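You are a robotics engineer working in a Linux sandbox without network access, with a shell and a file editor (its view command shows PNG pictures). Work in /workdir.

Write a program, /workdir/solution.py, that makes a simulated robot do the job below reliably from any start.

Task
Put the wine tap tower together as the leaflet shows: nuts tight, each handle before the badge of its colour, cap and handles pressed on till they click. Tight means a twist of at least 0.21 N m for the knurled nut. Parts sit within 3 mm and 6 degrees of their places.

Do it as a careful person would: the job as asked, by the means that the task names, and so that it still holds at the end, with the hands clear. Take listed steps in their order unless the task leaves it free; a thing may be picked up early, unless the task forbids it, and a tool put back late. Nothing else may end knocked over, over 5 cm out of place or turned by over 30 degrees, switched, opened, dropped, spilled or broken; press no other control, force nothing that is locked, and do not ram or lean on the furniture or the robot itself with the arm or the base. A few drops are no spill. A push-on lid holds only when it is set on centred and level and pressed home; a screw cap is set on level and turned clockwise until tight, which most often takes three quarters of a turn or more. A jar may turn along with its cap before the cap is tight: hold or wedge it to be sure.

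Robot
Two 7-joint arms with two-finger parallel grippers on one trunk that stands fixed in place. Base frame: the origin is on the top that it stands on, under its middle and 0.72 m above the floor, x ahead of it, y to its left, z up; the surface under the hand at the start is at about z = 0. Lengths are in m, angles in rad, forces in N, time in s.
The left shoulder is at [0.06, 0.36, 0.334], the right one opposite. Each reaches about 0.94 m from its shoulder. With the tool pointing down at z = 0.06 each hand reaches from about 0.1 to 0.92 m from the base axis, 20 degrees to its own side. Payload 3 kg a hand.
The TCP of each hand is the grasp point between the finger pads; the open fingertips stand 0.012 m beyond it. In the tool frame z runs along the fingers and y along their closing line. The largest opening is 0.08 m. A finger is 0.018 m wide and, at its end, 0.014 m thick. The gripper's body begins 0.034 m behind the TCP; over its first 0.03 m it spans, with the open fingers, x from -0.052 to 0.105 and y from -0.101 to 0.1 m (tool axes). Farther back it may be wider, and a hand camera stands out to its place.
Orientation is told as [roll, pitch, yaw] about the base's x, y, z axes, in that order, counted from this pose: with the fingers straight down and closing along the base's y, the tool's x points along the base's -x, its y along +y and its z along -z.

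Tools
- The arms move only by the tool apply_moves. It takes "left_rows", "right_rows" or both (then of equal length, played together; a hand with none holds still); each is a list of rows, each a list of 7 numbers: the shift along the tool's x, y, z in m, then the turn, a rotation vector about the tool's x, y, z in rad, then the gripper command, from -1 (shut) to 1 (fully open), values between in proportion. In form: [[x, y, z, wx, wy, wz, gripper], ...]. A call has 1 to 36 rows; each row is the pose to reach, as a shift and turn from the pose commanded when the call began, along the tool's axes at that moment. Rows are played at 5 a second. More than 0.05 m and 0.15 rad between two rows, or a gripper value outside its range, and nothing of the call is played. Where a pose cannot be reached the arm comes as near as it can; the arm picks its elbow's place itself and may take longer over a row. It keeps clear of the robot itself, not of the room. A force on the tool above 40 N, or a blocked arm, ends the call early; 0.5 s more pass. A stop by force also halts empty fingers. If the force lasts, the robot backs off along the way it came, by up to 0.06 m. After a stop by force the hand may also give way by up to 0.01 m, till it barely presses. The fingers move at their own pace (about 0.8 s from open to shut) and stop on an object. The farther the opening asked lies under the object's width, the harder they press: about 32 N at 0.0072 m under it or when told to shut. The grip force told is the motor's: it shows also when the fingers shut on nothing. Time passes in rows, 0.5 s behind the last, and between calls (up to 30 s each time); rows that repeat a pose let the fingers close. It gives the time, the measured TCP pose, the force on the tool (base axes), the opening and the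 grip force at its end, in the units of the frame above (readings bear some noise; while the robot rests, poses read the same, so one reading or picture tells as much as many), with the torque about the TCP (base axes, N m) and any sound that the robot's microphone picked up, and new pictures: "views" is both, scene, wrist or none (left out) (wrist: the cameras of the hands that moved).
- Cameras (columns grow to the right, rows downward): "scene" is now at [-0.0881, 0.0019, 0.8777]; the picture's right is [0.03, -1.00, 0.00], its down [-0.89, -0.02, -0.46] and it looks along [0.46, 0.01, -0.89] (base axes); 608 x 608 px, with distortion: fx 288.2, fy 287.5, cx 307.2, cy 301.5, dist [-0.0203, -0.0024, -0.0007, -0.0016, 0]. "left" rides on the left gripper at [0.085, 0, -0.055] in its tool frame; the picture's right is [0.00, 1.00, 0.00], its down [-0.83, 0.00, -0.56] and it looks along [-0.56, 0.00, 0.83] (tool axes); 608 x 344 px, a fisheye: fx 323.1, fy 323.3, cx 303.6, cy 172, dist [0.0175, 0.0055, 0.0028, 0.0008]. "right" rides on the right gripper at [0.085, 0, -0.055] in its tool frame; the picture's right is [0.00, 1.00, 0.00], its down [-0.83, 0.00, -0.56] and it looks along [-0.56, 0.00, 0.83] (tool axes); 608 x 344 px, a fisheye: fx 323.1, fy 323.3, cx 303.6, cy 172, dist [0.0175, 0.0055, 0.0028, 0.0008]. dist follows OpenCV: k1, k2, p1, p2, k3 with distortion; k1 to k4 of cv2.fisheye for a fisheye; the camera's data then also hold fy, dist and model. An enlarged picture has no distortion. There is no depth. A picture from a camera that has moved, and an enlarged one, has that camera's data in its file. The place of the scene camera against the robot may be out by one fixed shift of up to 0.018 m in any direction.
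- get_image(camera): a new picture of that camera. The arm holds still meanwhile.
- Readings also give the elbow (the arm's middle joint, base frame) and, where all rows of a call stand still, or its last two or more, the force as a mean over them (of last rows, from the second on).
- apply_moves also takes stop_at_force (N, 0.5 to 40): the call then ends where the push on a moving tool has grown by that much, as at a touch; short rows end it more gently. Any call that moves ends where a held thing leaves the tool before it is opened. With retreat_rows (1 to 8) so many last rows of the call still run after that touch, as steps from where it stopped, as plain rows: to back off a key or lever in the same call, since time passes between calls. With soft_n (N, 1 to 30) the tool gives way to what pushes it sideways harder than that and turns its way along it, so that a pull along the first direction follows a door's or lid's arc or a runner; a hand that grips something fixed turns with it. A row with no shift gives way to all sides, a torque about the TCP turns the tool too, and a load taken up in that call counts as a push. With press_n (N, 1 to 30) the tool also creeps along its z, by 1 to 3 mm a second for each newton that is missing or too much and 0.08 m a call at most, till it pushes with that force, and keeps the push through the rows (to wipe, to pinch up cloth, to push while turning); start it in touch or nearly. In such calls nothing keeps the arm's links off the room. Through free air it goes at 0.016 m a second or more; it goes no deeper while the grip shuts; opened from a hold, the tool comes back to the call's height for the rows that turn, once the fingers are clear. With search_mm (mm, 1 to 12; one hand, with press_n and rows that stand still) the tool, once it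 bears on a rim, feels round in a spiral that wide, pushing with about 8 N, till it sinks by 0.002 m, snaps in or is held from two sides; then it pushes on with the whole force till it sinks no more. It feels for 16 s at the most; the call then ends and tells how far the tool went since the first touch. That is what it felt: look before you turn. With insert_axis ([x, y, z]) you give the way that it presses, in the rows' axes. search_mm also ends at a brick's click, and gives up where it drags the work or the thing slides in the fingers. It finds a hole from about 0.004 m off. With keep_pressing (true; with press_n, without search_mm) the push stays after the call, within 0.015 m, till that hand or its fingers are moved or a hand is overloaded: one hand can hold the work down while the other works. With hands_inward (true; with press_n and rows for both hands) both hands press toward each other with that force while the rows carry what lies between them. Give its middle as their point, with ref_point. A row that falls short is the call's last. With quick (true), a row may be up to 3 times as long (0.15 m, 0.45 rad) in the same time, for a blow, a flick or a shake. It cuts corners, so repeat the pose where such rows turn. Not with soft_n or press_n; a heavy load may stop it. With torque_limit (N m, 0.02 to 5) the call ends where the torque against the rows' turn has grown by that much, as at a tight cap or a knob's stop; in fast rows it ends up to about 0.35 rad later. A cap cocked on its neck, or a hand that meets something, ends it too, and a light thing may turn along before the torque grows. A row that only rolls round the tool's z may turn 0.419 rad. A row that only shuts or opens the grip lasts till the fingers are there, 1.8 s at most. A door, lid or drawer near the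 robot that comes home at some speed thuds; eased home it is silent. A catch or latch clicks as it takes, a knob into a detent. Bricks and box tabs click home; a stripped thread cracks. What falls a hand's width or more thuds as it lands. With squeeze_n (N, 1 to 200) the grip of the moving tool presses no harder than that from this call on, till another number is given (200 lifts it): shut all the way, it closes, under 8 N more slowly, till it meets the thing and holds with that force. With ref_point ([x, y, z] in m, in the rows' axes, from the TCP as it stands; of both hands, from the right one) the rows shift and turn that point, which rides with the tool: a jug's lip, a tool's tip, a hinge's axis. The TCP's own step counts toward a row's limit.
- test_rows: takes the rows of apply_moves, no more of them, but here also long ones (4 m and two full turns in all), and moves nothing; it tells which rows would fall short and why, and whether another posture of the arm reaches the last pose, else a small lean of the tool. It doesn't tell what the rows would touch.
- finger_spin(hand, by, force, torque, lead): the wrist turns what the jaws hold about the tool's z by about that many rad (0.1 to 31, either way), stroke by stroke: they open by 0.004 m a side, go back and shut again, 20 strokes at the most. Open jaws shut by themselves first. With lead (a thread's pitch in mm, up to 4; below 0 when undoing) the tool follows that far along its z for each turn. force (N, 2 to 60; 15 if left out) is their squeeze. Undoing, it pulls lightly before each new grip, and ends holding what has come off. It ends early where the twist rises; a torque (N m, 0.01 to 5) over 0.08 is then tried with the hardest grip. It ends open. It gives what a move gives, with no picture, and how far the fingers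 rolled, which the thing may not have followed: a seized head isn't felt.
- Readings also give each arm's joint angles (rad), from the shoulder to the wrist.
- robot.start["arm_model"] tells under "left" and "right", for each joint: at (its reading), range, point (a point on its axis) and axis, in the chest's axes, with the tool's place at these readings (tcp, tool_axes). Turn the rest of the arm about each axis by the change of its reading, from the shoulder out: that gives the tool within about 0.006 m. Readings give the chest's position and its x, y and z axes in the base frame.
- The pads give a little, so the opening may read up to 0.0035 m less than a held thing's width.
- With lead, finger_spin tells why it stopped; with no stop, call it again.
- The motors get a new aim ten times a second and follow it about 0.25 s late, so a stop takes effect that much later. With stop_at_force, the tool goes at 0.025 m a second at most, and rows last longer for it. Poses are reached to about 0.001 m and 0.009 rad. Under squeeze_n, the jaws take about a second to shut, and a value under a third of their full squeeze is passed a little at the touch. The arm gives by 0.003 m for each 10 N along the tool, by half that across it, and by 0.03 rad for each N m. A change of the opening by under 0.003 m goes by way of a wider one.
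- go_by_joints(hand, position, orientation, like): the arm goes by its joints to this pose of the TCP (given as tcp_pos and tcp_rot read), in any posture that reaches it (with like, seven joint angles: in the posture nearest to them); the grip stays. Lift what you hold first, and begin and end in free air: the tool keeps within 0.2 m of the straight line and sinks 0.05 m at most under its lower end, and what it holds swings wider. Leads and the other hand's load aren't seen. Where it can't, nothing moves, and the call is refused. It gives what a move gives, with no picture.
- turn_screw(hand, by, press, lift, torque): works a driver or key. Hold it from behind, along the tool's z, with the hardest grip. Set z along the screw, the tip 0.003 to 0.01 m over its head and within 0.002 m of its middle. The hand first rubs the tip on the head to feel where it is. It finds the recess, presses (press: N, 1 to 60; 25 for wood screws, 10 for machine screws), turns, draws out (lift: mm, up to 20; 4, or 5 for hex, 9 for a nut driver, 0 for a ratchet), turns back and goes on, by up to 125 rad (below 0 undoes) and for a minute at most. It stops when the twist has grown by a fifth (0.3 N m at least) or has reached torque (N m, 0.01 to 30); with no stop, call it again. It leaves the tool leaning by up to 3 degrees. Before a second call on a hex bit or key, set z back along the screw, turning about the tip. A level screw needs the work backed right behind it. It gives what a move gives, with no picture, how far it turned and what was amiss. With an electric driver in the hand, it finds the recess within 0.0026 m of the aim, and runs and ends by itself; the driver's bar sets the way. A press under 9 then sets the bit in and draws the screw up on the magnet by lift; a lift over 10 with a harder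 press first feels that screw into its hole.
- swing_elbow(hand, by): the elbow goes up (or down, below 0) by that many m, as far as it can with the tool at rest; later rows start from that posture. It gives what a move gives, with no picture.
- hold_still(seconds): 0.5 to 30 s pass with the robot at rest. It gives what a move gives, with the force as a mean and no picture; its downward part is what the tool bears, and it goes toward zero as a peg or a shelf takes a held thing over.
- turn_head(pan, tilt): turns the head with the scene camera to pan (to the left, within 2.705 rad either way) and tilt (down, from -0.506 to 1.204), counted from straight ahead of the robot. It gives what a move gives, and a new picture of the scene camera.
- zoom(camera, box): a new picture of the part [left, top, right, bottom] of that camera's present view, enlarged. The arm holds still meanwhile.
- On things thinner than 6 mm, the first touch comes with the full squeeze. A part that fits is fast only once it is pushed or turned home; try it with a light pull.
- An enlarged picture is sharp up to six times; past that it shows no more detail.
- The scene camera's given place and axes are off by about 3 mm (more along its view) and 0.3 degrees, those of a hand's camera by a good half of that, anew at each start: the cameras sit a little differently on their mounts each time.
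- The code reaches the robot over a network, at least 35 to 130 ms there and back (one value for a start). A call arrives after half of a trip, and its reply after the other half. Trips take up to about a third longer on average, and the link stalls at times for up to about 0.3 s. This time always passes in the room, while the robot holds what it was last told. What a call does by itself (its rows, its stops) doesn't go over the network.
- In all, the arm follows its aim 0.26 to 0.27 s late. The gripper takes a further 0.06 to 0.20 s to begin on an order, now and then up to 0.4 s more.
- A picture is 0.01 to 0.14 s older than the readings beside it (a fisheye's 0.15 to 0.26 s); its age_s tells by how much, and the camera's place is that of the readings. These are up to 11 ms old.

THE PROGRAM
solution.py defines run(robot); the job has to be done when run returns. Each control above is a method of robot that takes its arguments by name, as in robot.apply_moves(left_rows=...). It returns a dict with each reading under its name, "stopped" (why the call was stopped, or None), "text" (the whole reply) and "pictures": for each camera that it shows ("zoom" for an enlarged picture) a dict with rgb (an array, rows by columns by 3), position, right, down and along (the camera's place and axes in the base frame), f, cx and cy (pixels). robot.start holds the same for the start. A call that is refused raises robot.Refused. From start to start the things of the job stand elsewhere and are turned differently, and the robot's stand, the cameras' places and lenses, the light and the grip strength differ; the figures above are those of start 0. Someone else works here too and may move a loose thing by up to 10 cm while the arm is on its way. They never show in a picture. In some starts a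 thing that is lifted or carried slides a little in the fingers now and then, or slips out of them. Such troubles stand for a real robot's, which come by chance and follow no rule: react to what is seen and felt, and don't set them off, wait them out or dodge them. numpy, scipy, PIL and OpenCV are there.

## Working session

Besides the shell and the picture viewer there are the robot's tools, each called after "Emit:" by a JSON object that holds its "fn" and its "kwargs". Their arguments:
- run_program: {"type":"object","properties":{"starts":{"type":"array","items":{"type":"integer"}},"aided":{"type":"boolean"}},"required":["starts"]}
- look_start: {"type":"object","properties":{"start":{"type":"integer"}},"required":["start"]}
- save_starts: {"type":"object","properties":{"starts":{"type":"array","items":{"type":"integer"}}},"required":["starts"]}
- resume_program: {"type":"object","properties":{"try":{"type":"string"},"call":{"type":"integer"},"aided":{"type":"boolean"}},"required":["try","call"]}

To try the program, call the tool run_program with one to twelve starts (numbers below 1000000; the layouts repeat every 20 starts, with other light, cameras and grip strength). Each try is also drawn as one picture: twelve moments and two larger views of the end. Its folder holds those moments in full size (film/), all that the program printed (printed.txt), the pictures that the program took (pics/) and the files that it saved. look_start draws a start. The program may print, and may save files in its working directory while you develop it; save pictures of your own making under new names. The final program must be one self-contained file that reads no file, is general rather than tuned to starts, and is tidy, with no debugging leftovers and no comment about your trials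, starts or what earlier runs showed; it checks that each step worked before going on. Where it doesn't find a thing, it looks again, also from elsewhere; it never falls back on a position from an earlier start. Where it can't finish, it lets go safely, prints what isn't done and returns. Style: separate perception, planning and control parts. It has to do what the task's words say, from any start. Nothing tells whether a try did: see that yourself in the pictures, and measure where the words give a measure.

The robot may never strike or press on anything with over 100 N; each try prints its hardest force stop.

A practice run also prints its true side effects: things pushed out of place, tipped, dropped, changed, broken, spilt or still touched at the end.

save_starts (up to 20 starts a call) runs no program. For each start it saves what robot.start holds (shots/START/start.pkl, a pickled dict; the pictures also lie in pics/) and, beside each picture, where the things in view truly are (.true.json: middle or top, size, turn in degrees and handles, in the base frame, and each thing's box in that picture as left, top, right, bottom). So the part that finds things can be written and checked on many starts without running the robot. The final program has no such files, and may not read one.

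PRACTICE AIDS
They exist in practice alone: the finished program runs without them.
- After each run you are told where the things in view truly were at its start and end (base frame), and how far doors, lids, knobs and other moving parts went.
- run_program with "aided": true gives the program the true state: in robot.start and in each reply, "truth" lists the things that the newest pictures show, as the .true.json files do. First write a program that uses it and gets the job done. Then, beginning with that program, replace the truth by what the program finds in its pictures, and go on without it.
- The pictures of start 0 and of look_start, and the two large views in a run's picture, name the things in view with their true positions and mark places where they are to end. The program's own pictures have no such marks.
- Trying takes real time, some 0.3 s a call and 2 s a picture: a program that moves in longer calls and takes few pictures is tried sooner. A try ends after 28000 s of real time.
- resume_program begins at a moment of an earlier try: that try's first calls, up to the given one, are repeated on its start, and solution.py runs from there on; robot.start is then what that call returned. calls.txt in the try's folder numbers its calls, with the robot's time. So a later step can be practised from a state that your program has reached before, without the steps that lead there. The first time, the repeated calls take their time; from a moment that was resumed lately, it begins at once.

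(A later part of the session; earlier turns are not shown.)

```bash
cd /workdir; cat src/a_models.py; cat dev/force.py; cat dev/lg.sh; cat dev/build.sh
```

```text
"""Puts the wine tap tower together in the order of its leaflet.

The file has five parts: models of the things, perception, planning, control and the job.
Lengths are in metres, profiles of round things in millimetres.
"""
import heapq
import math
from copy import copy
from dataclasses import dataclass, field, replace
from functools import partial
from itertools import product, takewhile

import cv2
import numpy as np
from scipy.ndimage import gaussian_filter1d
from scipy.optimize import least_squares, linear_sum_assignment
from scipy.spatial import cKDTree
from scipy.spatial.transform import Rotation

UP = np.array([0.0, 0.0, 1.0])


class Trouble(Exception):
    """A step did not work out."""


class Hopeless(Exception):
    """A step cannot be done, and trying again is of no use."""


def unit(vector):
    return vector / np.linalg.norm(vector, axis=-1, keepdims=True)


def dot(a, b):
    return (a * b).sum(axis=-1, keepdims=True)


def swung(vector, axis, angle):
    """A vector turned about an axis that stands square to it."""
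    return np.cos(angle) * vector + np.sin(angle) * np.cross(axis, vector)


def wrapped(angle):
    return (angle + math.pi) % (2 * math.pi) - math.pi


def turn(rotation_vector):
    return Rotation.from_rotvec(rotation_vector).as_matrix()


def frame_along(axis):
    """Some right-handed axes, as columns, whose z is the given axis."""
    x = unit(np.cross(np.eye(3)[np.argmin(np.abs(axis))], axis))
    return np.stack([x, np.cross(axis, x), axis], axis=1)


def span(reach, step):
    count = int(round(reach / step))
    return np.arange(-count, count + 1) * step


def grid(*axes):
    return np.stack(np.meshgrid(*axes, indexing="ij"), axis=-1).reshape(-1, len(axes))


def circle(radius, height, angles):
    return np.stack([radius * np.cos(angles), radius * np.sin(angles), np.full_like(angles, height)], axis=1)


def headings(count, tilt):
    return circle(math.sin(tilt), math.cos(tilt), np.arange(count) * 2 * math.pi / count)


def level_gap(a, b):
    return math.hypot(a[0] - b[0], a[1] - b[1])


# ======================================================================================
# Models of the things
# ======================================================================================

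def skin(profile, spacing):
    """Points all over the surface that a profile sweeps round the z axis."""
    rings = []
    for corner, side in zip(profile, np.roll(profile, -1, axis=0) - profile):
        for share in np.arange(0, 1, spacing / np.linalg.norm(side)):
            radius, height = corner + share * side
            count = max(1, math.ceil(2 * math.pi * radius / spacing))
            rings.append(circle(radius, height, np.arange(count) * 2 * math.pi / count))
    return np.concatenate(rings)


class Shape:
    """A turned body. Its profile (radius, height) runs from the foot outward, up and back in."""

    CELL = 0.0002
    SPACING = 0.0012

    def __init__(self, profile, creases, knurl=None):
        """creases: the corners of the profile that show as a line even inside the silhouette. knurl: the side that has ribs."""
        self.profile = np.array(profile, float) / 1000
        self.creases, self.knurl = creases, knurl
        self.radius, self.height = self.profile.max(axis=0)
        self.sides = np.roll(self.profile, -1, axis=0) - self.profile
        self.normals = unit(self.sides[:, ::-1] * [1, -1])
        section = np.zeros((round(self.height / self.CELL) + 2, round(self.radius / self.CELL) + 2), np.uint8)
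        cv2.fillPoly(section, [np.round(self.profile / self.CELL).astype(np.int32)], 1)
        self.section = cv2.erode(section, np.ones((3, 3), np.uint8)).astype(bool)
        cloud = np.random.default_rng(0).uniform([-self.radius, -self.radius, 0], [self.radius, self.radius, self.height], (4000, 3))
        self.core = cloud[self.contains(cloud)][:60]
        self.skin = skin(self.profile, max(0.003, self.radius / 6))

    def contains(self, points):
        row = np.round(points[..., 2] / self.CELL).astype(int)
        column = np.round(np.hypot(points[..., 0], points[..., 1]) / self.CELL).astype(int)
        within = (row >= 0) & (row < self.section.shape[0]) & (column < self.section.shape[1])
        return within & self.section[row * within, column * within]

    def outline(self, eye):
        """The points of the lines that an eye sees on the body, and the lines' directions there."""
        distance, bearing = math.hypot(eye[0], eye[1]) + 1e-9, math.atan2(eye[1], eye[0])
        points, tangents = [], []
        for index, (radius, height) in enumerate(self.profile):
            side, normal = self.sides[index], self.normals[index]
            if radius > 0:
                count = math.ceil(2 * math.pi * radius / self.SPACING)
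                angles = np.arange(count) * 2 * math.pi / count
                sight = np.stack([distance * np.cos(angles - bearing) - radius, np.full(count, eye[2] - height)], axis=1)
                before, after = sight @ self.normals[index - 1] > 0, sight @ normal > 0
                angles = angles[before | after if index in self.creases else before ^ after]
                points.append(circle(radius, height, angles))
                tangents.append(circle(1.0, 0.0, angles + math.pi / 2))
            if abs(normal[0]) > 1e-6 and radius + abs(side[0]) > 0:
                cosine = (radius - normal[1] * (eye[2] - height) / normal[0]) / distance
                count = round(np.linalg.norm(side) / self.SPACING)
                if abs(cosine) < 1 and count:
                    along = self.profile[index] + (np.arange(count)[:, None] + 0.5) / count * side
                    ribs = span(0.6, 0.4) if index == self.knurl and distance > 2 * abs(eye[2] - height) else ()
                    for angle in bearing + np.array([math.acos(cosine), -math.acos(cosine), *ribs]):
                        plane = np.array([[math.cos(angle), math.sin(angle), 0], UP])
                        points.append(along @ plane)
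                        tangents.append(np.tile(unit(side) @ plane, (count, 1)))
        points, tangents = np.concatenate(points), np.concatenate(tangents)
        steps = np.geomspace(0.0008, self.height + 2 * self.radius, 40)
        hidden = self.contains(points[:, None] + unit(eye - points)[:, None] * steps[:, None]).any(axis=1)
        return points[~hidden], tangents[~hidden]


class Rim:
    """The flat, ring-shaped end of a tube; its foot is the middle of that ring."""

    height = 0.0

    def __init__(self, *radii):
        self.radius = max(radii) / 1000
        angles = np.linspace(0, 2 * math.pi, 60, endpoint=False)
        self.lines = (np.concatenate([circle(radius / 1000, 0.0, angles) for radius in radii]),
                      np.concatenate([circle(1.0, 0.0, angles + math.pi / 2) for _ in radii]))
        self.core = circle(np.mean(radii) / 1000, 0.0, angles[::3])

    def outline(self, _eye):
        return self.lines


@dataclass(frozen=True, eq=False)
class Kind:
    name: str
    shape: Shape
    colour: str
    count: int = 1
    grips: tuple = ()           # where along its axis the pads may take it; the first is for a part that stands
    grip_width: float = 0.0     # at the first of them
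    play: float = 0.011         # how much wider than the part the fingers are opened
    seat: float = 0.0           # the height of its foot over the rim that it is put on
    sunk: float = 0.0           # how much of its foot its holder hides
    bore: float = 0.0           # the height at which its hole for the lever begins
    clicks: bool = False
    rests: tuple = ()           # the tilts in which it may lie after a fall, each with the number of headings to tell apart

    @property
    def long(self):
        return self.shape.height > 4 * self.shape.radius

    @property
    def leeway(self):
        """How far from its middle a part may show in a picture of the table."""
        return 0.005 + self.shape.height / 2


COLOURS = ("green", "yellow", "pink", "red")
LEVER = Kind("lever", Shape([(0, 0), (5.8, 0), (7.5, 2), (7.5, 9), (6.7, 10.3), (6.7, 12.7), (7.4, 14), (7.4, 22), (4.15, 22),
                             (4.15, 57.4), (3, 59), (0, 59)], creases=(7, 10)),
             "brass", count=4, grips=(0.048, 0.038, 0.011), grip_width=0.008, seat=-0.022, sunk=0.015, rests=((0.75, 16), (1.6, 32)))
WASHER = Kind("washer", Shape([(5.4, 0), (9.7, 0), (10.15, 0.5), (10.15, 7.5), (9.7, 8), (5.4, 8), (4.6, 7.2), (4.6, 0.8)],
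                              creases=(3, 4, 5, 6)),
              "white", count=4, grips=(0.004,), grip_width=0.020, play=0.0075, rests=((0.5, 6), (1.0, 10), (1.57, 13)))
NUT = Kind("nut", Shape([(11.3, 0), (15, 0), (16, 1), (16, 19), (13, 22), (4.95, 22), (4.95, 19), (11.3, 19)],
                        creases=(0, 4, 5), knurl=2),
           "steel", count=4, grips=(0.021, 0.011, 0.003), grip_width=0.0315, play=0.0075, seat=-0.003, bore=0.019,
           rests=((0.45, 6), (1.57, 24), (2.7, 6), (3.14, 1)))
CAP = Kind("cap", Shape([(0, 0), (32, 0), (34.4, 3), (34.4, 11), (39, 11), (39, 14), (26, 20), (12, 21.6), (7, 22), (7, 25),
                         (11.9, 27.8), (11.9, 39), (9, 42), (0, 42)], creases=(5, 12)),
           "steel", grips=(0.035,), grip_width=0.024, seat=-0.011, sunk=0.012, clicks=True,
           rests=((0.18, 6), (0.4, 12), (2.3, 16), (3.14, 1)))
HANDLE_SHAPE = Shape([(0, 0), (8.85, 0), (8.85, 9), (8.85, 20), (11, 42), (12.15, 60), (12.65, 69), (11.35, 75.3), (6.4, 79), (0, 80)],
                     creases=(2,))
HANDLES = {colour: Kind(f"{colour} handle", HANDLE_SHAPE, colour, grips=(0.065, 0.048, 0.030), grip_width=0.0245, seat=0.017,
                        sunk=0.010, clicks=True, rests=((1.52, 32),)) for colour in COLOURS}
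KINDS = (CAP, LEVER, WASHER, NUT, *HANDLES.values())
TAP = Kind("tap", Rim(11.0, 8.93), "steel")
COLUMN = Kind("column", Rim(38.0, 35.0), "steel")

TAP_HEIGHT, TAP_SPACING = 0.204, 0.088
COLUMN_HEIGHT, COLUMN_SETBACK = 0.232, 0.100
BADGE_HEIGHT, BADGE_SETBACK = 0.211, 0.056
TRAY_HEIGHT = 0.008
LEAFLET_WIDTH, LEAFLET_LENGTH, LEAFLET_LEAN = 0.426, 0.302, 0.55
THREAD_LEAD, THREAD_LENGTH = 0.002, 0.006


@dataclass(eq=False)
class Body:
    """A thing of some kind at some place."""
    kind: Kind
    foot: np.ndarray
    axis: np.ndarray = field(default_factory=UP.copy)
    sunk: float = 0.0
    score: float = 0.0

    def at(self, height):
        return self.foot + height * self.axis

    @property
    def middle(self):
        return self.at(self.kind.shape.height / 2)

    @property
    def tip(self):
        return self.at(self.kind.shape.height)

    @property
    def tilt(self):
        return math.acos(np.clip(self.axis[2], -1, 1))

    @property
    def skin(self):
        return self.place(self.kind.shape.skin)

    @property
    def lowest(self):
        return self.skin[:, 2].min()

    def place(self, points):
        return self.foot + points @ frame_along(self.axis).T

    def hides(self, eye, points):
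        steps = np.arange(0.0005, 0.07, 0.001)[:, None]
        return self.kind.shape.contains((points[:, None] + unit(eye - points)[:, None] * steps - self.foot) @ frame_along(self.axis)).any(axis=1)

    def moved(self, shift, rotation=np.eye(3), pivot=np.zeros(3)):
        return replace(self, foot=pivot + shift + rotation @ (self.foot - pivot), axis=rotation @ self.axis)

    def tilted(self, axis):
        """Turned about its middle."""
        return replace(self, foot=self.middle - axis * self.kind.shape.height / 2, axis=axis)

    def facing(self, direction):
        """A washer has two like ends: it is told with the one as its tip that points more nearly this way."""
        return self.tilted(-self.axis) if self.kind is WASHER and self.axis @ direction < 0 else self


@dataclass
class Tower:
    taps: list          # from left to right
    column: Body
    colours: list       # of the badge behind each tap

    @property
    def axes(self):
        """Columns: toward its back, toward its left, up."""
        left = unit((self.taps[0].foot - self.taps[-1].foot) * [1, 1, 0])
        return np.stack([np.cross(left, UP), left, UP], axis=1)


# A pose of a hand is [x, y, z, yaw, pitch]. Its fingers always close along a level line, and a
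# pitch above zero raises its camera.

def tool_axes(pose):
    cy, sy, cp, sp = math.cos(pose[3]), math.sin(pose[3]), math.cos(pose[4]), math.sin(pose[4])
    return np.array([[-cy * cp, -sy, -cy * sp], [-sy * cp, cy, -sy * sp], [sp, 0, -cp]])


def shifted(pose, shift):
    return pose + [*shift, 0, 0]


def offset(pose, origin):
    """What has to be added to the origin to give the pose, the shorter way round."""
    return np.concatenate([pose[:3] - origin[:3], wrapped(pose[3:] - origin[3:])])


def hand_blocks(opening):
    """The half of the hand with y above zero, in tool axes: lower corners and upper corners. The finger comes first."""
    inner = opening / 2
    blocks = np.array([[(-0.009, inner, -0.007), (0.009, inner + 0.014, 0.012)],
                       [(-0.010, inner + 0.005, -0.016), (0.010, inner + 0.021, -0.007)],
                       [(-0.011, inner + 0.002, -0.034), (0.011, inner + 0.026, -0.016)],
                       [(-0.022, 0, -0.050), (0.022, 0.106, -0.031)],
                       [(-0.033, 0, -0.106), (0.033, 0.106, -0.050)],
                       [(-0.055, 0, -0.084), (-0.029, 0.019, -0.039)],
                       [(0.069, 0, -0.084), (0.111, 0.016, -0.042)],
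                       [(0.028, 0, -0.097), (0.080, 0.010, -0.058)],
                       [(-0.046, 0, -0.150), (0.046, 0.032, -0.106)],
                       [(-0.035, 0, -0.150), (0.035, 0.058, -0.106)],
                       [(-0.026, 0, -0.138), (0.026, 0.092, -0.106)]])
    return blocks[:, 0], blocks[:, 1]



# forced drops (practice only)
LIMIT=2600
_F=dict(rng=None,armed=False,stock=[])
def _drop_now(arm,rows=None):
    w=(arm.width+0.008)/0.04-1; rows=rows or [[0.0]*7]
    for r in rows[len(rows)>1:]: r[6]=w
    load,arm.load=arm.load,None; _p('FORCED',load.kind.name,np.round(arm.position,2))
    try: arm.play(rows)
    except Trouble: arm.play([[0.0]*6+[w]])
    arm.load=load; _F['armed']=False; arm.hold(); arm.hold(3)
_travel=Arm.travel
def _travel2(arm,route):
    if arm.load is None or not _F['armed']: return _travel(arm,route)
    rng=_F['rng']; way=[arm.stance]+route
    if rng.random()<0.15: _drop_now(arm)
    w=np.array([1+1.5*np.abs(a.joints-b.joints).max() for a,b in zip(way,way[1:])]); k=rng.choice(len(w),p=w/w.sum())
    u=rng.uniform(0.05,0.95); s=u*u*(3-2*u); L=np.linalg.norm(way[k+1].pose[:3]-way[k].pose[:3]); speed=min(0.24,6*u*(1-u)*L/(w[k]-0.5))
    def at(s):
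        q=way[k].joints+(way[k+1].joints-way[k].joints)*s; p,ax,_=(e[0] for e in arm.reach.build(q[None]))
        return Stance(np.array([*p,math.atan2(-ax[0,1],ax[1,1]),math.atan2(ax[2,0],-ax[2,2])]),q)
    ds=speed*0.2/max(L,0.01); s0=max(0.0,s-2*ds)
    _travel(arm,route[:k]+[at(s0)])
    _drop_now(arm,arm.rows([at(min(1,s0+ds*n)).pose for n in range(1,5)]))
Arm.travel=_travel2
_holds=Seat.holds
Seat.holds=lambda seat,part:_holds(seat,part) or not any(o.kind is part.kind and np.linalg.norm(o.middle-part.middle)<0.004 for o in _F['stock'])
Job.tighten=lambda job,nut:None
def _steps(job):
    if job.tower is None: return {}
def _run_forced(job):
    _F['rng']=rng=np.random.default_rng(int(abs(job.link.robot.start['left_tcp_pos'][0])*1e4)+SALT)
    job.measure_tower(); job.take_stock(); _F['stock']=list(job.world.loose)
    a,b,c=rng.permutation(4)[:3]
    for name,n,need,p in (('cap',None,None,0.6),('lever',a,None,0.7),('washer',a,a,1),('nut',a,a,1),('lever',b,None,0.7),('handle',b,b,1),('lever',c,None,0.3),('washer',c,c,1),(rng.choice(['nut','handle']),c,c,1)):
        if need is not None and need not in job.levers: continue
        _F['armed']=forced=rng.random()<p; t0=job.link.readings['clock']
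        try:
            getattr(job,'fit_'+name)(*[int(n)] if n is not None else []); _p('RESULT ok',name,n,'forced' if forced else '',round(job.link.readings['clock']-t0))
        except Exception as e:
            _p('RESULT FAIL',name,n,'forced' if forced else '',repr(e))
            if not isinstance(e,(Trouble,Hopeless)): print(''.join(l for l in _tb.format_exc().splitlines(True) if '~~' not in l and '^^' not in l and 'in g' not in l and '_time.process' not in l)[-900:])
            for arm in job.arms.values(): job.withdraw(arm)
            _F['stock']=list(job.world.loose)
Job.run=_run_forced
Job.ATTEMPTS=9
#!/bin/bash
# lg.sh run from to
awk -v a=$2 -v b=$3 '{ if (match($0,/^\[ *[0-9]+/)) n=substr($0,2,RLENGTH-1)+0; if (n>=a && n<=b && $0 !~ /^ *$/) print }' /workdir/runs/$1/printed.txt | grep -v -E "^\[.{11}\] +(missing \[\]|then)|fallen \[.*\[\]$" | sed -E 's/^\[ *([0-9]+) +[0-9.]+\] +/\1 /; s/ttilt/tt/g; s/; the commanded pose.*//; s/, / /g' | cut -c1-${4:-150}
#!/bin/bash
cd /workdir; cat src/[a-f]_*.py > solution.py
if [ "$1" = force ]; then sed -e '/^#FORCE/r dev/force.py' dev/hook.py >> solution.py; echo "SALT=${2:-0}" >> solution.py; elif [ "$1" != final ]; then cat dev/hook.py >> solution.py; fi
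python3 -m py_compile solution.py && wc -l solution.py
```

```bash
cd /workdir; ls runs | tail -8; cat dev/hook.py; bash dev/lg.sh 034_start1 395 470 170 | head -70
```

```text
032_start1
033_start8
034_start0
034_start1
034_start2
034_start3
034_start4
034_start5


# ---- dev hook
import time as _time, pickle as _pickle, traceback as _tb
np.set_printoptions(precision=4, suppress=True, linewidth=200)
LIMIT=4000
_S = dict(n=0, link=None, job=None, log=[])
def _p(*a):
    l=_S['link']; print(f"[{_S['n']:4d} {l.readings['clock'] if l else 0:6.1f}]", *a)
def _mm(v): return np.round(np.asarray(v)*1000,1).tolist()
def _truth(body):
    tr=_S['link'].readings.get('truth') or []
    tr=tr+[t for t in _S.get('seen',[]) if all(level_gap(t['centre'],u['centre'])>0.003 for u in tr)]
    c=[t for t in tr if body.kind.name.split()[-1] in t['name']]
    if not c: return ''
    t=min(c,key=lambda t:np.linalg.norm(np.array(t['centre'])-body.middle))
    return f" | err {_mm(body.middle-t['centre'])} ttilt {t.get('tilt')}"
def _b(body): return 'None' if body is None else f"{body.kind.name} {_mm(body.middle)} tilt {math.degrees(body.tilt):.1f} sc {body.score:.2f}"+_truth(body)
def _draw(v,bodies,tag):
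    im=v.rgb.copy()
    for b,col in zip(bodies,[(0,255,255)]*99 if tag.startswith('survey') else [(255,0,0),(0,255,255)]):
        if b is None: continue
        pts,n=v.outline(b)
        for u in v.pixel(pts): cv2.circle(im,tuple(int(round(x*8)) for x in u),8,col,-1,cv2.LINE_AA,3)
    cv2.imwrite(f"d{_S['n']:04d}_{tag}.jpg",im[...,::-1])
def _wrap(owner,name,after=None,before=None):
    f=getattr(owner,name) if not isinstance(owner,dict) else owner[name]
    def g(*a,**k):
        if before: before(*a,**k)
        t=_time.process_time(); r=f(*a,**k)
        if after: after(r,_time.process_time()-t,*a,**k)
        return r
    if isinstance(owner,dict): owner[name]=g
    else: setattr(owner,name,g)
def _call_after(r,dt,link,name,**k):
    _S['n']+=1;_S['link']=link
    if name=='zoom' and k['camera']!='scene': _S['seen']=(_S.get('seen',[])+(r.get('truth') or []))[-60:]
    if r.get('clock',0)>LIMIT: raise SystemExit
    for l in r.get('text','').splitlines():
        if l.startswith('heard') or 'out of reach' in l or (l.startswith('stopped') and 'by as much' not in l and 'torque grew' not in l and 'it sank' not in l): _p('   >',l[:170])
_wrap(Link,'call',_call_after)
def _save(tag,*a):
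    def flat(x):
        if isinstance(x,Body): return ('B',x.kind.name,x.foot,x.axis,x.sunk,x.score)
        if isinstance(x,View):
            arm=_S['job'].active
            return ('V',cv2.imencode('.png',x.rgb)[1],x.focus,x.centre,x.eye,x.axes,arm.position,arm.axes,arm.width)
        if isinstance(x,list): return [flat(y) for y in x]
        return x
    _pickle.dump([flat(x) for x in a]+[_S['link'].readings.get('truth')],open(f"k{_S['n']:04d}_{tag}.pkl",'wb'))
G=globals()
_wrap(G,'calibrate',lambda r,dt,*a:_p('calib',_mm(r[0]),_mm(r[1].foot)))
_wrap(G,'find_again',lambda r,dt,b,v,fl:(_p('  again',_b(r),'moved',r and _mm(r.middle-b.middle)),_draw(v,[b,r],'again'),_save('again',b,v,r)))
_wrap(G,'find_mounted',lambda r,dt,b,v:(_p('  mounted',_b(r),'d',_mm(r.foot-b.foot)),_draw(v,[b,r],'mounted'),_save('mounted',b,v,r)))
_wrap(G,'find_in_hand',lambda r,dt,b,v,p,ax,bias:(_p('  inhand',_b(r),'d',_mm(r.foot-b.foot)),_draw(v,[b,r],'inhand'),_save('inhand',b,v,r)))
def _fp(r,dt,views,kinds,floor,fallen=False,traces=None):
    if kinds and (fallen or not _S['job'].pictures):
        _S['k']=_S.get('k',0)+1; tag='survey'+'F'*fallen+str(_S['k']); _draw(views[0],r,tag); _save(tag,list(views),list(r),[k.name for k in kinds],None if traces is None else traces.data,_S.get('seen',[]))
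        if fallen: _p('   fallen',[k.name for k in kinds],f'{dt:.0f}s',[_b(b) for b in r])
_wrap(G,'find_parts',_fp)
def _sv0(job,circles,traces=None): _S['old']=list(job.world.loose); _S['seen']=[]; _p('survey',[(_mm(c[:2]),round(float(r),2)) for c,r in circles])
def _sv(r,dt,job,circles,traces=None):
    for b in job.world.loose:
        if not any(o.kind is b.kind and np.linalg.norm(o.middle-b.middle)<0.003 for o in _S['old']): _p('    +',_b(b))
    _p('    missing',[k.name for k in job.world.missing()],f'{dt:.0f}s')
_wrap(Job,'survey',_sv,_sv0)
_wrap(G,'choose_grasp',lambda r,dt,parts,goal,*a,**k:_p('choose',*k,type(goal).__name__,parts[0].kind.name,r and f'{r.hand} {np.round(r.pose,3)} st {r.station} lean {upright_pitch(r.load):.2f} skew {r.skew:.2f} cr {r.cramped} {r.approach} cost {r.cost:.2f}',f'{dt:.1f}s'))
_wrap(G,'find_leaflet',lambda r,dt,v:(_p('leaflet',_mm(r[0]),round(math.atan2(-r[1][0,1],r[1][1,1]),2),f'{dt:.0f}s'),_S.update(room=v)))
_wrap(Job,'measure_tower',lambda r,dt,job:_p('tower',[_mm(t.foot) for t in job.tower.taps],_mm(job.tower.column.foot),job.tower.colours))
def _feel(r,dt,arm,goals,**k):
    if r or arm.load is not None and k.get('force',3)<5: _p('  feel',r,'tcp',_mm(arm.position),'foot',arm.load and _mm(arm.carried.foot),'F',arm.reading('contact_force'),'w',arm.width)
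_wrap(Arm,'feel',_feel)
_wrap(Arm,'press',lambda r,dt,arm,f,**k:_p('  press',f,k,'foot',arm.load and _mm(arm.carried.foot),'F',arm.reading('contact_force')))
def _roll(r,dt,arm,a,s,torque_limit=None):
    t=torque_limit
    if t is None: return
    _S['turned']=_S.get('turned',0)+r[0]
    if r[1] or s<0.1: _p(f"  roll {r[0]:.2f} {r[1]} lim {t:.2f} total {_S['turned']:.1f} T {arm.reading('wrist_torque')[2]}",[(t['centre'][2],t['yaw']) for t in arm.link.readings.get('truth') or [] if 'nut' in t['name'] and level_gap(t['centre'],arm.position)<0.02])
_wrap(Arm,'roll',_roll)
_wrap(G,'stroke_range',lambda r,dt,*a:(_S.update(turned=0),_p('  strokes',np.round(r,2))))
_wrap(Job,'picture_table',lambda *a:_S.update(seen=[]))
_wrap(Job,'__init__',lambda r,dt,job,robot:_S.update(job=job,link=job.link))
_rows=Arm.rows
def _rows2(arm,poses): _S['goal']=poses[-1]; _S['np']=len(poses); return _rows(arm,poses)
Arm.rows=_rows2
def _play_before(arm,rows,**k): _S['t0']=arm.link.readings['clock']
def _play_after(r,dt,arm,rows,**k):
    g=_S.pop('goal',None)
    if g is None and _S.get('missed') is not None: _p('     then',_mm(offset(arm.pose,_S['missed'])[:3]))
    _S['missed']=None
    if g is not None and not r:
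        m=offset(arm.pose,g); T=arm.link.readings['clock']-_S['t0']
        if np.linalg.norm(m[:3])>0.007 or np.linalg.norm(m[3:])>0.03: _S['missed']=g; _p('   miss',arm.name,_mm(m[:3]),np.round(m[3:],3),'goal',np.round(g,3),f'rows {len(rows)} T {T:.1f}',np.round(arm.reading('joint angles'),2))
_wrap(Arm,'play',_play_after,_play_before)
_wrap(Arm,'can_reach',lambda r,dt,*a:_S.pop('goal',None))
def _gbj(r,dt,arm,st):
    j=np.array(arm.reading('joint angles'))
    if r or np.abs(j-st.joints).max()>0.25: _p('   gbj',arm.name,r,np.round(st.pose,3),np.round(st.joints,2),np.round(j,2))
_wrap(Arm,'go_by_joints',_gbj)
_wrap(Arm,'travel',lambda r,dt,arm,route:r and _p('   barred',arm.name,np.round(r.pose,3),np.round(r.joints,2),'from',np.round(arm.pose,3),np.round(arm.stance.joints,2)))
def _ra(r,dt,job,arm,stances):
    if not r or dt>5: _p('   reach_any',arm.name,r,len(stances),f'{dt:.1f}s',stances and np.round(stances[0].pose,3))
_wrap(Job,'reach_any',_ra)
_wrap(G,'choose_drag',lambda r,dt,part,*a:_p('drag',part.kind.name,r and f'{r.hand} {np.round(r.pose,3)} op {r.opening:.3f} by {_mm((r.end-r.pose)[:2])} cost {r.cost:.2f}',f'{dt:.1f}s'))
_wrap(Arm,'wipe',lambda r,dt,arm,g,f:_p('  wiped',_mm(offset(arm.pose,g)[:3]),arm.reading('contact_force')))
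#FORCE
_run=run
def run(robot):
    try: _run(robot)
    except SystemExit: pass
    except Exception: print(''.join(l for l in _tb.format_exc().splitlines(True) if '~~' not in l and '^^' not in l and 'in g' not in l and '_time.process' not in l)[-1200:])
    _p('END cpu',round(_time.process_time()))
    print('\n'*400,' '*3000)
395 inhand lever [333.8 182.0 261.3] tilt 0.1 sc 0.66 | err [-0.2 0.0 -0.7] tt 0 d [0.6 -0.0 0.0]
396 feel False tcp [333.0 181.9 258.8] foot [333.2 182.0 208.8] F [0.3 -0.5 0.0] w 0.0078
397 feel True tcp [333.9 182.8 250.7] foot [334.1 182.8 200.7] F [0.1 -0.5 -0.5] w 0.0078
398 press 4 {'search_mm': 3} foot [335.0 182.2 181.7] F [-0.7 0.1 -0.2]
402 mounted lever [332.9 182.4 211.4] tilt 0.3 sc 0.90 | err [-1.1 0.4 -0.6] tt 0 d [-0.7 0.3 -0.1]
402 RESULT ok lever 0  59
405 choose Seat washer left [0.285 0.448 0.025 0.2   0.5  ] st 0.004 lean 0.50 skew 0.00 cr 0.0 above cost 1.48 5.1s
411 again washer [283.2 447.2 12.5] tilt 0.0 sc 0.98 | err [-0.8 0.2 0.5] tt 0 moved [-0.5 -0.8 -0.9]
423 FORCED washer [0.28 0.45 0.21]
424 > heard: thud
  the washer slipped out of the fingers
430 survey [([306.3 351.4] 0.08) ([285.7 447.2] 0.07)]
443 fallen ['washer'] 3s ['washer [308.1 349.3 16.7] tilt 38.4 sc 0.87 | err [0.1 1.3 -0.3] tt 139']
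443 missing ['washer'] 12s
443 choose Seat washer left [ 0.301  0.338  0.023 -0.4    0.3  ] st 0.004 lean 0.30 skew 0.00 cr 0.0 above cost 1.71 4.6s
450 again washer [300.7 337.0 12.2] tilt 0.0 sc 0.59 | err [-0.3 -0.0 0.2] tt 0 moved [-0.0 -1.1 0.8]
455 feel True tcp [300.9 336.5 32.5] foot None F [-0.9 0.1 -0.2] w 0.0279
  the fingers met something on their way round the washer
461 survey [([300.7 337.0] 0.08)]
468 fallen ['washer'] 7s ['washer [306.6 346.5 18.3] tilt 35.2 sc 0.91 | err [-0.4 0.5 1.3] tt 144']
468 + washer [306.6 346.5 18.3] tilt 35.2 sc 0.91 | err [-0.4 0.5 1.3] tt 144
468 missing ['washer'] 10s
468 survey [([300.7 337.0] 0.17)]
```

```bash
cd /workdir; cat src/b_vision.py | sed -n 225,297p; cat dev/plan.py; cat dev/kv.py
```

```text
    traces = [(view, view.trace(seen, 0.0003), seen.foot) for view, seen in zip(views, sightings) if seen.score > 0.45]
    if len(traces) < 4:
        raise Trouble(f"the hand's camera does not find the {body.kind.name}")

    def misfits(change):
        for view in views:
            view.correct(change[:6])
        return np.concatenate([view.misfit(points - foot + body.foot + change[6:], *rest) for view, (points, *rest), foot in traces])

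    doubt = np.array([*camera_doubt, *body_doubt])
    change = least_squares(lambda trial: np.concatenate([misfits(trial * doubt) / 0.0003, trial]), np.zeros(9), loss="soft_l1").x * doubt
    if np.median(np.abs(misfits(change))) > 0.0003:
        raise Trouble("the pictures of the hand's camera do not agree")
    return change[:6], body.moved(change[6:])


def sweep(view, model, least, traces=None):
    """All places in the picture, at the model's height and attitude, where it may be; the best first.

    traces: points of the table that have changed. If they are given, the model has to cover some of them, whatever its colour.
    """
    cell, height = 0.04, model.middle[2]
    rows, columns = view.rgb.shape[:2]
    corners = view.on_level(grid([0, columns], [0, rows]), height)
    low, high = np.maximum(corners.min(axis=0), -0.9), np.minimum(corners.max(axis=0), 0.9)
    leeway = model.kind.leeway
    found = []
    for x, y in grid(np.arange(low[0], high[0] + cell, cell), np.arange(low[1], high[1] + cell, cell)):
        body = model.moved(np.array([x, y, height]) - model.middle)
        origin, scale = view.pixel(body.middle), view.scale(body.middle)
        if not view.shows(origin, -cell * scale / 2) or traces is not None and traces.query([x, y])[0] > leeway + 0.7 * cell:
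            continue
        step = max(0.001, 1 / scale)
        shifts = grid(span(cell / 2, step), span(cell / 2, step), [0])
        slides = view.pixel(body.middle + shifts) - origin
        likely = view.shows(origin + slides, body.kind.shape.radius * scale)
        if traces is not None:
            likely &= traces.query(shifts[:, :2] + [x, y], distance_upper_bound=leeway)[0] < leeway
        if traces is None or body.kind.colour not in GREYS:
            if not view.look_up(view.colour(body.kind.colour), origin + 1.5 * slides[::7]).any():
                continue
            likely &= view.coloured(body, slides) > 0.4
        likely &= view.sees(body.foot + shifts) | view.sees(body.tip + shifts)
        if likely.any():
            points, normals = view.outline(body, whole=True)
            few = slice(None, None, math.ceil(len(points) / 90))
            scores = view.agreement(view.pixel(points[few]) + slides[likely, None], normals[few], 0.5 * step * scale)
            shifts = shifts[likely]
            while scores.max() > least:
                best = shifts[scores.argmax()]
                found.append(replace(body.moved(best), score=scores.max()))
                scores[np.linalg.norm(shifts - best, axis=1) < 0.015] = 0
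    return apart(found)


def apart(bodies):
    """The best of the bodies, without those that are only poorer sightings of the same things."""
    kept = []
    for body in sorted(bodies, key=lambda body: -body.score):
        if not any(same_thing(body, other) for other in kept):
            kept.append(body)
    return kept


def same_thing(one, other):
    a, b = (np.linspace(body.foot, body.tip, 7)[:, :2] for body in (one, other))
    gaps = np.linalg.norm(a[:, None] - b, axis=-1)
    if not any({one.kind.colour, other.kind.colour} <= shades for shades in LIKE_SHADES):
        return max(gaps.min(axis=0).max(), gaps.min(axis=1).max()) < 0.012
    small, large = sorted(body.kind.shape.radius for body in (one, other))
    return gaps.min() < 0.8 * (large + min(small, 0.008))


"""offline: feasibility of recovery grasps on the drop samples"""
exec(open('/workdir/dev/fall.py').read())
from multiprocessing import Pool
S=samples(); R=pickle.load(open('/workdir/dev/fe.pkl','rb'))
def kind_of(n):
    for k,v in (('lever',LEVER),('washer',WASHER),('nut',NUT)):
        if k in n: return v
    return HANDLES[n.split()[0]] if 'handle' in n else None
def true_body(t,seen=()):
    k=kind_of(t['name']); c=np.array(t['centre']); a=math.radians(t['tilt']); h=math.radians(t['yaw']-90)
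    b=Body(k,c-UP*k.shape.height/2,score=1)
    if t['tilt']<4: b.sunk=k.sunk; return b
    if True:
        m=[s for s in seen if s.kind is k and np.linalg.norm(s.middle-c)<0.012]
        if m: h=math.atan2(m[0].axis[1],m[0].axis[0])+math.pi*(k is WASHER and t['tilt']>90)
        elif k is WASHER: h=math.atan2(c[1]-min((0.292,0.344,0.396,0.448),key=lambda y:abs(y-c[1])),c[0]-0.264)
    return b.tilted(np.array([math.sin(a)*math.cos(h),math.sin(a)*math.sin(h),math.cos(a)])).facing(UP)
TOWER=Tower([Body(TAP,np.array([0.334,y,0.204])) for y in (0.182,0.094,0.006,-0.082)],Body(COLUMN,np.array([0.434,0.05,0.232])),list(COLOURS))
if not os.path.exists('/workdir/dev/lf.pkl'):
    L={}
    for n in HS:
        v=full_view(n,1.0); v.eye=v.eye+HS[n]; L[n]=find_leaflet(v); print(n,L[n][0],math.atan2(-L[n][1][0,1],L[n][1][1,1]))
    pickle.dump(L,open('/workdir/dev/lf.pkl','wb'))
LF=pickle.load(open('/workdir/dev/lf.pkl','rb'))
class A:
    def __init__(s,h): s.name=h; s.reach=RE[h]; s.stance=RE[h].rest
ARMS={h:A(h) for h in RE}
def scene(s,alone=True):
    n=int(s['id'].split('.')[0]); w=World(RE,np.array([-0.088,0,0.878])); w.set_tower(TOWER); w.set_leaflet(*LF[n])
    first=next(x for x in S if x['id'].split('.')[0]==str(n))['before']
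    cap=Body(CAP,np.array([0.402,-0.25,0.009]),sunk=CAP.sunk,score=1)
    w.loose=[true_body(t) for t in first if kind_of(t['name'])]+[cap]; w.add_holders(TOWER)
    seen=[unflat(b) for b,_ in R[s['id']][0]]; t=s['truth']
    if s['kind'] is CAP:
        if not seen: return w,None
        part=seen[0]
    else:
        if not t or not 0<t['centre'][2]<0.12: return w,None
        part=true_body(t,seen); part.sunk=0
    order=[CAP,LEVER,WASHER,NUT]
    near=lambda t,l:any(o['name']==t['name'] and np.linalg.norm(np.array(t['centre'])-o['centre'])<0.004 for o in l)
    rest=[true_body(x) for x in s['now'] if kind_of(x['name']) and near(x,first)]
    gone={CAP:(),LEVER:(LEVER,),WASHER:(LEVER,WASHER),NUT:(LEVER,WASHER,NUT)}.get(s['kind'],KINDS)
    rest=[b for b in rest if b.kind not in gone]
    w.loose=[b for b in rest if np.linalg.norm(b.middle-part.middle)>0.004]+[part]
    return w,part
def seat_for(w,kind,n):
    rim=TOWER.taps[n].foot
    if kind is CAP: r=TOWER.column.foot; return Seat(CAP,r+CAP.seat*UP,r,CAP.sunk)
    w.mounted=[Body(CAP,TOWER.column.foot+CAP.seat*UP)]+[Body(LEVER,t.foot+LEVER.seat*UP) for i,t in enumerate(TOWER.taps) if kind is not LEVER or i<n]
    if kind.shape is HANDLE_SHAPE: w.mounted+=[Body(kind,t.foot+kind.seat*UP) for i,t in enumerate(TOWER.taps) if i!=n]
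    if kind is LEVER: return Seat(kind,rim+kind.seat*UP,rim,0.021)
    return Seat(kind,rim+kind.seat*UP,rim+0.037*UP)
def show(g): return 'None' if g is None else f'{g.hand[0]} {g.pose[3:].round(2)} op {g.opening:.3f} by {mm((g.end-g.pose)[:2])} c {g.cost:.1f}' if isinstance(g,Drag) else f"{g.hand[0]} st {g.station*1000:.0f} {g.pose[3:].round(2)} lean {upright_pitch(g.load):.2f} skew {abs(g.load.axis[1]):.2f} w {g.width*1000:.0f} {g.approach}{' cramped' if g.cramped else ''} c {g.cost:.1f}"
def work(i):
    s=S[i]; w,part=scene(s)
    if part is None: return
    t=time.process_time(); k=part.kind
    seat=seat_for(w,k,COLOURS.index(k.colour) if k.colour in COLOURS else 3)
    g=choose_grasp([part],seat,w,ARMS,[]); how='direct'
    if g is None:
        sd=Siding(w.free_places(part.middle)); g=clearing_move(part,w,ARMS,[]); how='NONE' if g is None else 'drag' if isinstance(g,Drag) else 'aside' if g.part is part else 'neighbour'
        if isinstance(g,Grasp): how+=f' unrest {sd.unrest(g.load,sd.best_pitch(g.load)):.2f}'
    return s['id'],k.name[-6:],how,np.round(part.middle,3),round(math.degrees(part.tilt)),round(math.degrees(math.atan2(part.axis[1],part.axis[0]))),show(g),round(time.process_time()-t)
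if len(sys.argv)<2 or sys.argv[1]!='lib':
    with Pool(2) as P: O=[o for o in P.map(work,[i for i,s in enumerate(S) if len(sys.argv)<2 or s['id'] in sys.argv[1:]],1) if o]
    for o in sorted(O,key=lambda o:(o[1],o[2])):
        if o[2]!='direct' or o[4]>30 and len(sys.argv)>1: print(*o)
    from collections import Counter
    print(Counter((o[1],o[2].split()[0]) for o in O),np.mean([o[-1] for o in O]))
import sys,pickle,glob,time
sys.path.insert(0,'/workdir')
exec(''.join(open(f).read() for f in sorted(glob.glob('/workdir/src/[a-e]_*.py'))))
from mont import mont
np.set_printoptions(precision=4,suppress=True,linewidth=200)
BYNAME={k.name:k for k in (*KINDS,TAP,COLUMN)}
NOSCREEN=[]
def unflat(x):
    if isinstance(x,tuple) and x and isinstance(x[0],str):
        if x[0]=='B': return Body(BYNAME[x[1]],x[2],x[3],x[4],x[5])
        if x[0]=='V':
            _,png,f,c,eye,axes,pos,ax,w=x
            v=View(dict(rgb=cv2.imdecode(png,1),f=f,cx=c[0],cy=c[1],position=eye,right=axes[:,0],down=axes[:,1],along=axes[:,2]),np.zeros(6),[behind_fingers(pos,ax,w)])
            v.hand=(pos,ax,w); return v
    if isinstance(x,list): return [unflat(y) for y in x]
    return x
def kl(f): return [unflat(x) for x in pickle.load(open(f,'rb'))]
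def ld(d,n,err=np.zeros(6)):
    p=pickle.load(open(f'{d}/{n}.pkl','rb')); v=View(p,err,NOSCREEN); v.st=p['st']; return v
def draw(v,bodies,im=None,label=True):
    im=v.rgb.copy() if im is None else im
    for b in bodies:
        if b is None: continue
        pts,n=v.outline(b)
        for u in v.pixel(pts): cv2.circle(im,tuple(int(round(x*8)) for x in u),6,(0,255,255),-1,cv2.LINE_AA,3)
        u=v.pixel(b.middle)
        if label: cv2.putText(im,f'{b.kind.name[:6]} {b.score:.2f}',(int(u[0])-25,int(u[1])-18),0,0.45,(255,60,255),1,cv2.LINE_AA)
    return im
def sheet(ims,cols,out='/tmp/m.png',scale=1):
    ims=[cv2.resize(i,None,fx=scale,fy=scale,interpolation=cv2.INTER_AREA) if scale!=1 else i for i in ims]
    h,w=max(i.shape[0] for i in ims),max(i.shape[1] for i in ims)
    S=np.zeros((h*math.ceil(len(ims)/cols),w*cols,3),np.uint8)
    for k,i in enumerate(ims): S[k//cols*h:k//cols*h+i.shape[0],k%cols*w:k%cols*w+i.shape[1]]=i
    cv2.imwrite(out,S[...,::-1])
def mm(v): return np.round(np.asarray(v)*1000,1).tolist()
DIRS=sorted(glob.glob('/workdir/runs/020_*'))
```

```bash
cd /workdir; bash dev/lg.sh 034_start1 470 680 150 | grep -v -E "^[0-9]+ (survey|missing)" | head -60; ls runs/034_start1 | grep -E "d04[4-7]|d0[56]" | head -40
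```

```text
474 fallen ['washer' 'lever'] 93s ['washer [305.8 298.0 12.7] tilt 0.0 sc 1.07 | err [-0.2 1.0 0.7] tt 0' 'washer [165.6 348.9 4.1] tilt 0.0 sc 1.03 |
474 choose Seat washer None 0.3s
474 choose Siding washer right [ 0.306  0.346  0.022  0.138 -0.05 ] st 0.004 lean -0.44 skew 0.44 cr 0.0 above cost 3.57 3.1s
  the washer is moved to a free place first
481 again washer [306.5 346.1 17.0] tilt 36.4 sc 0.84 | err [-0.5 0.1 0.0] tt 144 moved [0.2 -0.4 -0.0]
482 feel True tcp [307.0 346.1 28.7] foot None F [-0.5 -0.1 0.9] w 0.0289
  the fingers met something on their way round the washer
493 fallen ['washer'] 5s ['washer [306.4 347.0 17.1] tilt 34.4 sc 0.91 | err [-0.6 1.0 0.1] tt 144']
493 + washer [306.4 347.0 17.1] tilt 34.4 sc 0.91 | err [-0.6 1.0 0.1] tt 144
499 fallen ['washer' 'lever'] 92s ['washer [305.9 298.2 13.6] tilt 0.0 sc 1.07 | err [-0.1 1.2 1.6] tt 0' 'lever [343.1 292.6 37.8] tilt 0.0 sc 0.95 |
499 choose Seat washer None 0.3s
499 choose Siding washer right [ 0.306  0.347  0.025  0.149 -0.35 ] st 0.004 lean -0.68 skew 0.49 cr 0.0 above cost 3.90 2.6s
  the washer is moved to a free place first
507 again washer [306.5 346.6 17.0] tilt 36.1 sc 0.79 | err [-0.5 0.6 -0.0] tt 144 moved [0.1 -0.3 -1.5]
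510 feel True tcp [306.5 346.4 30.6] foot None F [0.5 -0.1 1.4] w 0.0289
  the fingers met something on their way round the washer
522 fallen ['washer'] 6s ['washer [306.9 347.8 16.1] tilt 33.7 sc 0.92 | err [-0.1 0.8 -0.9] tt 146']
522 + washer [306.9 347.8 16.1] tilt 33.7 sc 0.92 | err [-0.1 0.8 -0.9] tt 146
528 fallen ['washer' 'lever'] 97s ['washer [305.8 298.0 12.8] tilt 0.0 sc 1.07 | err [-0.2 1.0 0.8] tt 0' 'washer [166.0 348.8 4.9] tilt 0.0 sc 1.02 |
528 + washer [166.0 348.8 4.9] tilt 0.0 sc 1.02 | err [0.0 0.8 0.9] tt 0
528 choose Seat washer None 0.3s
528 choose Siding washer right [ 0.307  0.348  0.023 -0.332  0.05 ] st 0.004 lean -0.03 skew 0.53 cr 0.0 above cost 3.96 3.1s
  the washer is moved to a free place first
535 again washer [306.4 347.2 17.0] tilt 34.1 sc 0.82 | err [-0.6 0.2 -0.0] tt 146 moved [-0.2 -0.3 -0.7]
536 feel True tcp [305.7 347.9 28.7] foot None F [-0.4 -0.1 1.2] w 0.0289
  the fingers met something on their way round the washer
547 fallen ['washer'] 6s ['washer [306.8 348.2 17.1] tilt 31.7 sc 0.90 | err [-0.2 1.2 0.1] tt 146']
547 + washer [306.8 348.2 17.1] tilt 31.7 sc 0.90 | err [-0.2 1.2 0.1] tt 146
553 fallen ['washer' 'lever'] 92s ['washer [305.8 298.0 12.4] tilt 0.0 sc 1.07 | err [-0.2 1.0 0.4] tt 0' 'washer [165.7 348.9 4.1] tilt 0.0 sc 1.02 |
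553 choose Seat washer None 0.3s
553 choose Siding washer right [ 0.306  0.348  0.023 -2.889  0.25 ] st 0.004 lean 0.66 skew 0.37 cr 0.0 above cost 3.74 3.9s
  the washer is moved to a free place first
561 again washer [306.9 347.8 16.7] tilt 33.5 sc 0.86 | err [-0.1 0.8 -0.3] tt 146 moved [0.0 -0.2 -0.2]
567 feel True tcp [305.8 348.2 30.3] foot None F [-1.1 0.2 1.0] w 0.0289
  the fingers met something on their way round the washer
579 fallen ['washer'] 6s ['washer [306.6 347.9 16.2] tilt 32.9 sc 0.81 | err [-0.4 0.9 -0.8] tt 146']
579 + washer [306.6 347.9 16.0] tilt 33.1 sc 0.81 | err [-0.4 0.9 -1.0] tt 146
585 fallen ['washer' 'lever'] 95s ['washer [305.6 298.0 12.3] tilt 0.0 sc 1.06 | err [-0.4 1.0 0.3] tt 0' 'washer [306.4 348.0 16.8] tilt 31.4 sc 0.97
585 choose Seat washer None 0.3s
585 choose Siding washer right [ 0.306  0.348  0.022 -3.068 -0.05 ] st 0.004 lean 0.31 skew 0.41 cr 0.0 above cost 3.93 4.3s
  the washer is moved to a free place first
592 again washer [306.4 347.7 16.5] tilt 33.8 sc 0.81 | err [-0.6 0.7 -0.5] tt 146 moved [-0.0 -0.3 -0.4]
595 feel True tcp [306.7 348.2 28.2] foot None F [0.2 -0.2 0.7] w 0.0289
  the fingers met something on their way round the washer
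606 fallen ['washer'] 5s ['washer [306.8 348.2 17.2] tilt 31.4 sc 0.93 | err [-0.2 1.2 0.2] tt 146']
606 + washer [306.8 348.2 17.2] tilt 31.4 sc 0.93 | err [-0.2 1.2 0.2] tt 146
612 fallen ['washer' 'lever'] 92s ['washer [305.8 298.1 12.5] tilt 0.0 sc 1.07 | err [-0.2 1.1 0.5] tt 0' 'washer [165.9 348.9 4.3] tilt 0.0 sc 1.02 |
612 + washer [165.9 348.9 4.3] tilt 0.0 sc 1.02 | err [-0.1 0.9 0.3] tt 0
612 choose Seat washer None 0.3s
612 choose Siding washer right [0.307 0.348 0.023 2.888 0.15 ] st 0.004 lean 0.31 skew 0.51 cr 0.0 above cost 4.30 5.9s
  the washer is moved to a free place first
619 again washer [306.8 347.6 16.8] tilt 33.7 sc 0.82 | err [-0.2 0.6 -0.2] tt 146 moved [-0.1 -0.5 -0.6]
620 feel True tcp [306.8 347.8 29.3] foot None F [-0.1 0.0 0.4] w 0.0289
  the fingers met something on their way round the washer
631 fallen ['washer'] 5s ['washer [306.8 348.9 16.4] tilt 31.5 sc 0.89 | err [-0.2 0.9 -0.6] tt 146']
631 + washer [306.8 348.9 16.4] tilt 31.5 sc 0.89 | err [-0.2 0.9 -0.6] tt 146
637 fallen ['washer' 'lever'] 92s ['washer [305.8 298.1 12.8] tilt 0.0 sc 1.07 | err [-0.2 1.1 0.8] tt 0' 'washer [165.8 349.0 4.4] tilt 0.0 sc 1.02 |
637 choose Seat washer None 0.3s
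637 choose Siding washer right [ 0.307  0.349  0.023  2.736 -0.15 ] st 0.004 lean -0.06 skew 0.54 cr 0.0 above cost 4.86 3.0s
  the washer is moved to a free place first
d0443_surveyF14.jpg
d0443_surveyF15.jpg
d0450_again.jpg
d0468_surveyF16.jpg
d0474_surveyF17.jpg
d0507_again.jpg
d0522_surveyF20.jpg
d0528_surveyF21.jpg
d0535_again.jpg
d0547_surveyF22.jpg
d0553_surveyF23.jpg
d0561_again.jpg
d0579_surveyF24.jpg
d0585_surveyF25.jpg
d0592_again.jpg
d0606_surveyF26.jpg
d0612_surveyF27.jpg
d0619_again.jpg
d0631_surveyF28.jpg
d0637_surveyF29.jpg
d0644_again.jpg
d0663_again.jpg
d0699_surveyF30.jpg
d0699_surveyF31.jpg
d0699_surveyF32.jpg
```

```bash
cd /workdir; bash dev/lg.sh 034_start5 340 440 170 | grep -v -E "^[0-9]+ (survey|missing)" | head -40; echo; bash dev/lg.sh 034_start2 262 300 170 | head -30
```

```text
342 inhand nut [334.9 181.5 278.8] tilt 0.2 sc 0.73 | err [0.9 -0.5 -1.2] tt 0 d [0.3 -0.6 -0.2]
348 feel False tcp [334.9 182.1 267.2] foot [335.0 181.5 244.0] F [-0.6 0.1 -1.6] w 0.031
350 feel True tcp [333.5 182.0 224.1] foot [333.4 181.4 200.9] F [0.1 -1.2 -0.2] w 0.0308
354 mounted nut [334.0 181.9 211.8] tilt 0.3 sc 0.75 | err [0.0 -0.1 -0.2] tt 0 d [0.3 0.4 -0.2]
354 RESULT ok nut 0 forced 270
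357 choose Seat lever left [0.345 0.396 0.057 0.    0.3  ] st 0.048 lean 0.30 skew 0.00 cr 0.0 above cost 1.20 8.5s
363 again lever [343.6 395.1 38.0] tilt 0.0 sc 0.91 | err [-0.4 -0.9 -0.0] tt 0 moved [-0.6 -1.0 1.3]
370 FORCED lever [0.34 0.4  0.09]
  the lever slipped out of the fingers
391 fallen ['lever'] 11s ['lever [344.6 448.0 39.1] tilt 0.0 sc 0.89 | err [0.6 0.0 1.1] tt 0' 'lever [279.1 386.9 16.2] tilt 89.4 sc 0.80 | err [0.1 0.9 1.2] tt 90']
391 fallen ['lever'] 6s ['lever [344.8 448.7 37.2] tilt 0.0 sc 0.94 | err [0.8 0.7 -0.8] tt 0']
391 + lever [279.1 386.9 16.2] tilt 89.4 sc 0.80 | err [0.1 0.9 1.2] tt 90
391 choose Seat lever None 0.5s
391 choose Siding lever right [ 0.285  0.369  0.022 -1.381  0.05 ] st 0.011 lean 1.61 skew 0.13 cr 0.0 above cost 2.97 5.5s
  the lever is moved to a free place first
398 again lever [278.7 385.8 16.1] tilt 90.4 sc 0.83 | err [-0.3 -0.2 1.1] tt 90 moved [-0.4 -1.0 -0.1]
414 feel True tcp [158.6 164.6 13.4] foot [169.1 166.7 7.9] F [1.4 0.6 0.6] w 0.0138
436 fallen ['lever'] 7s ['lever [139.5 160.1 6.3] tilt 90.6 sc 0.74 | err [0.5 0.1 -0.7] tt 90']
436 + lever [139.5 160.1 6.3] tilt 90.6 sc 0.74 | err [0.5 0.1 -0.7] tt 90
436 choose Seat lever None 0.4s
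436 choose Siding lever right [0.158 0.164 0.014 0.194 0.25 ] st 0.011 lean 1.83 skew 0.00 cr 0.0 above cost 2.54 3.9s
  the lever is moved to a free place first

264 survey [([90.7 -145.3] 0.08) ([241.2 -192.9] 0.08)]
268 reach_any right False 3 0.0s [ 0.142 -0.215  0.323  0.     0.47 ]
268 reach_any right False 3 0.0s [ 0.086 -0.145  0.333  0.     0.301]
280 fallen ['nut'] 7s ['nut [97.5 -147.8 13.9] tilt 90.8 sc 0.64']
280 + nut [97.5 -147.8 13.9] tilt 90.8 sc 0.64
280 choose Seat nut right [ 0.109 -0.151  0.015 -0.256  0.85 ] st 0.021 lean -0.73 skew 0.00 cr 0.0 above cost 3.53 3.1s
287 again nut [97.0 -146.9 12.9] tilt 90.3 sc 0.69 moved [-0.5 1.0 -0.9]
290 > stopped in row 11 (right hand): the force on the tool passed its limit at 40 N (the readings are from after the stop)
290 feel True tcp [108.5 -150.0 15.1] foot None F [0.6 -0.1 0.2] w 0.0403
297 inhand nut [334.0 181.0 279.9] tilt 0.2 sc 0.67 d [0.0 0.3 -0.3]
```

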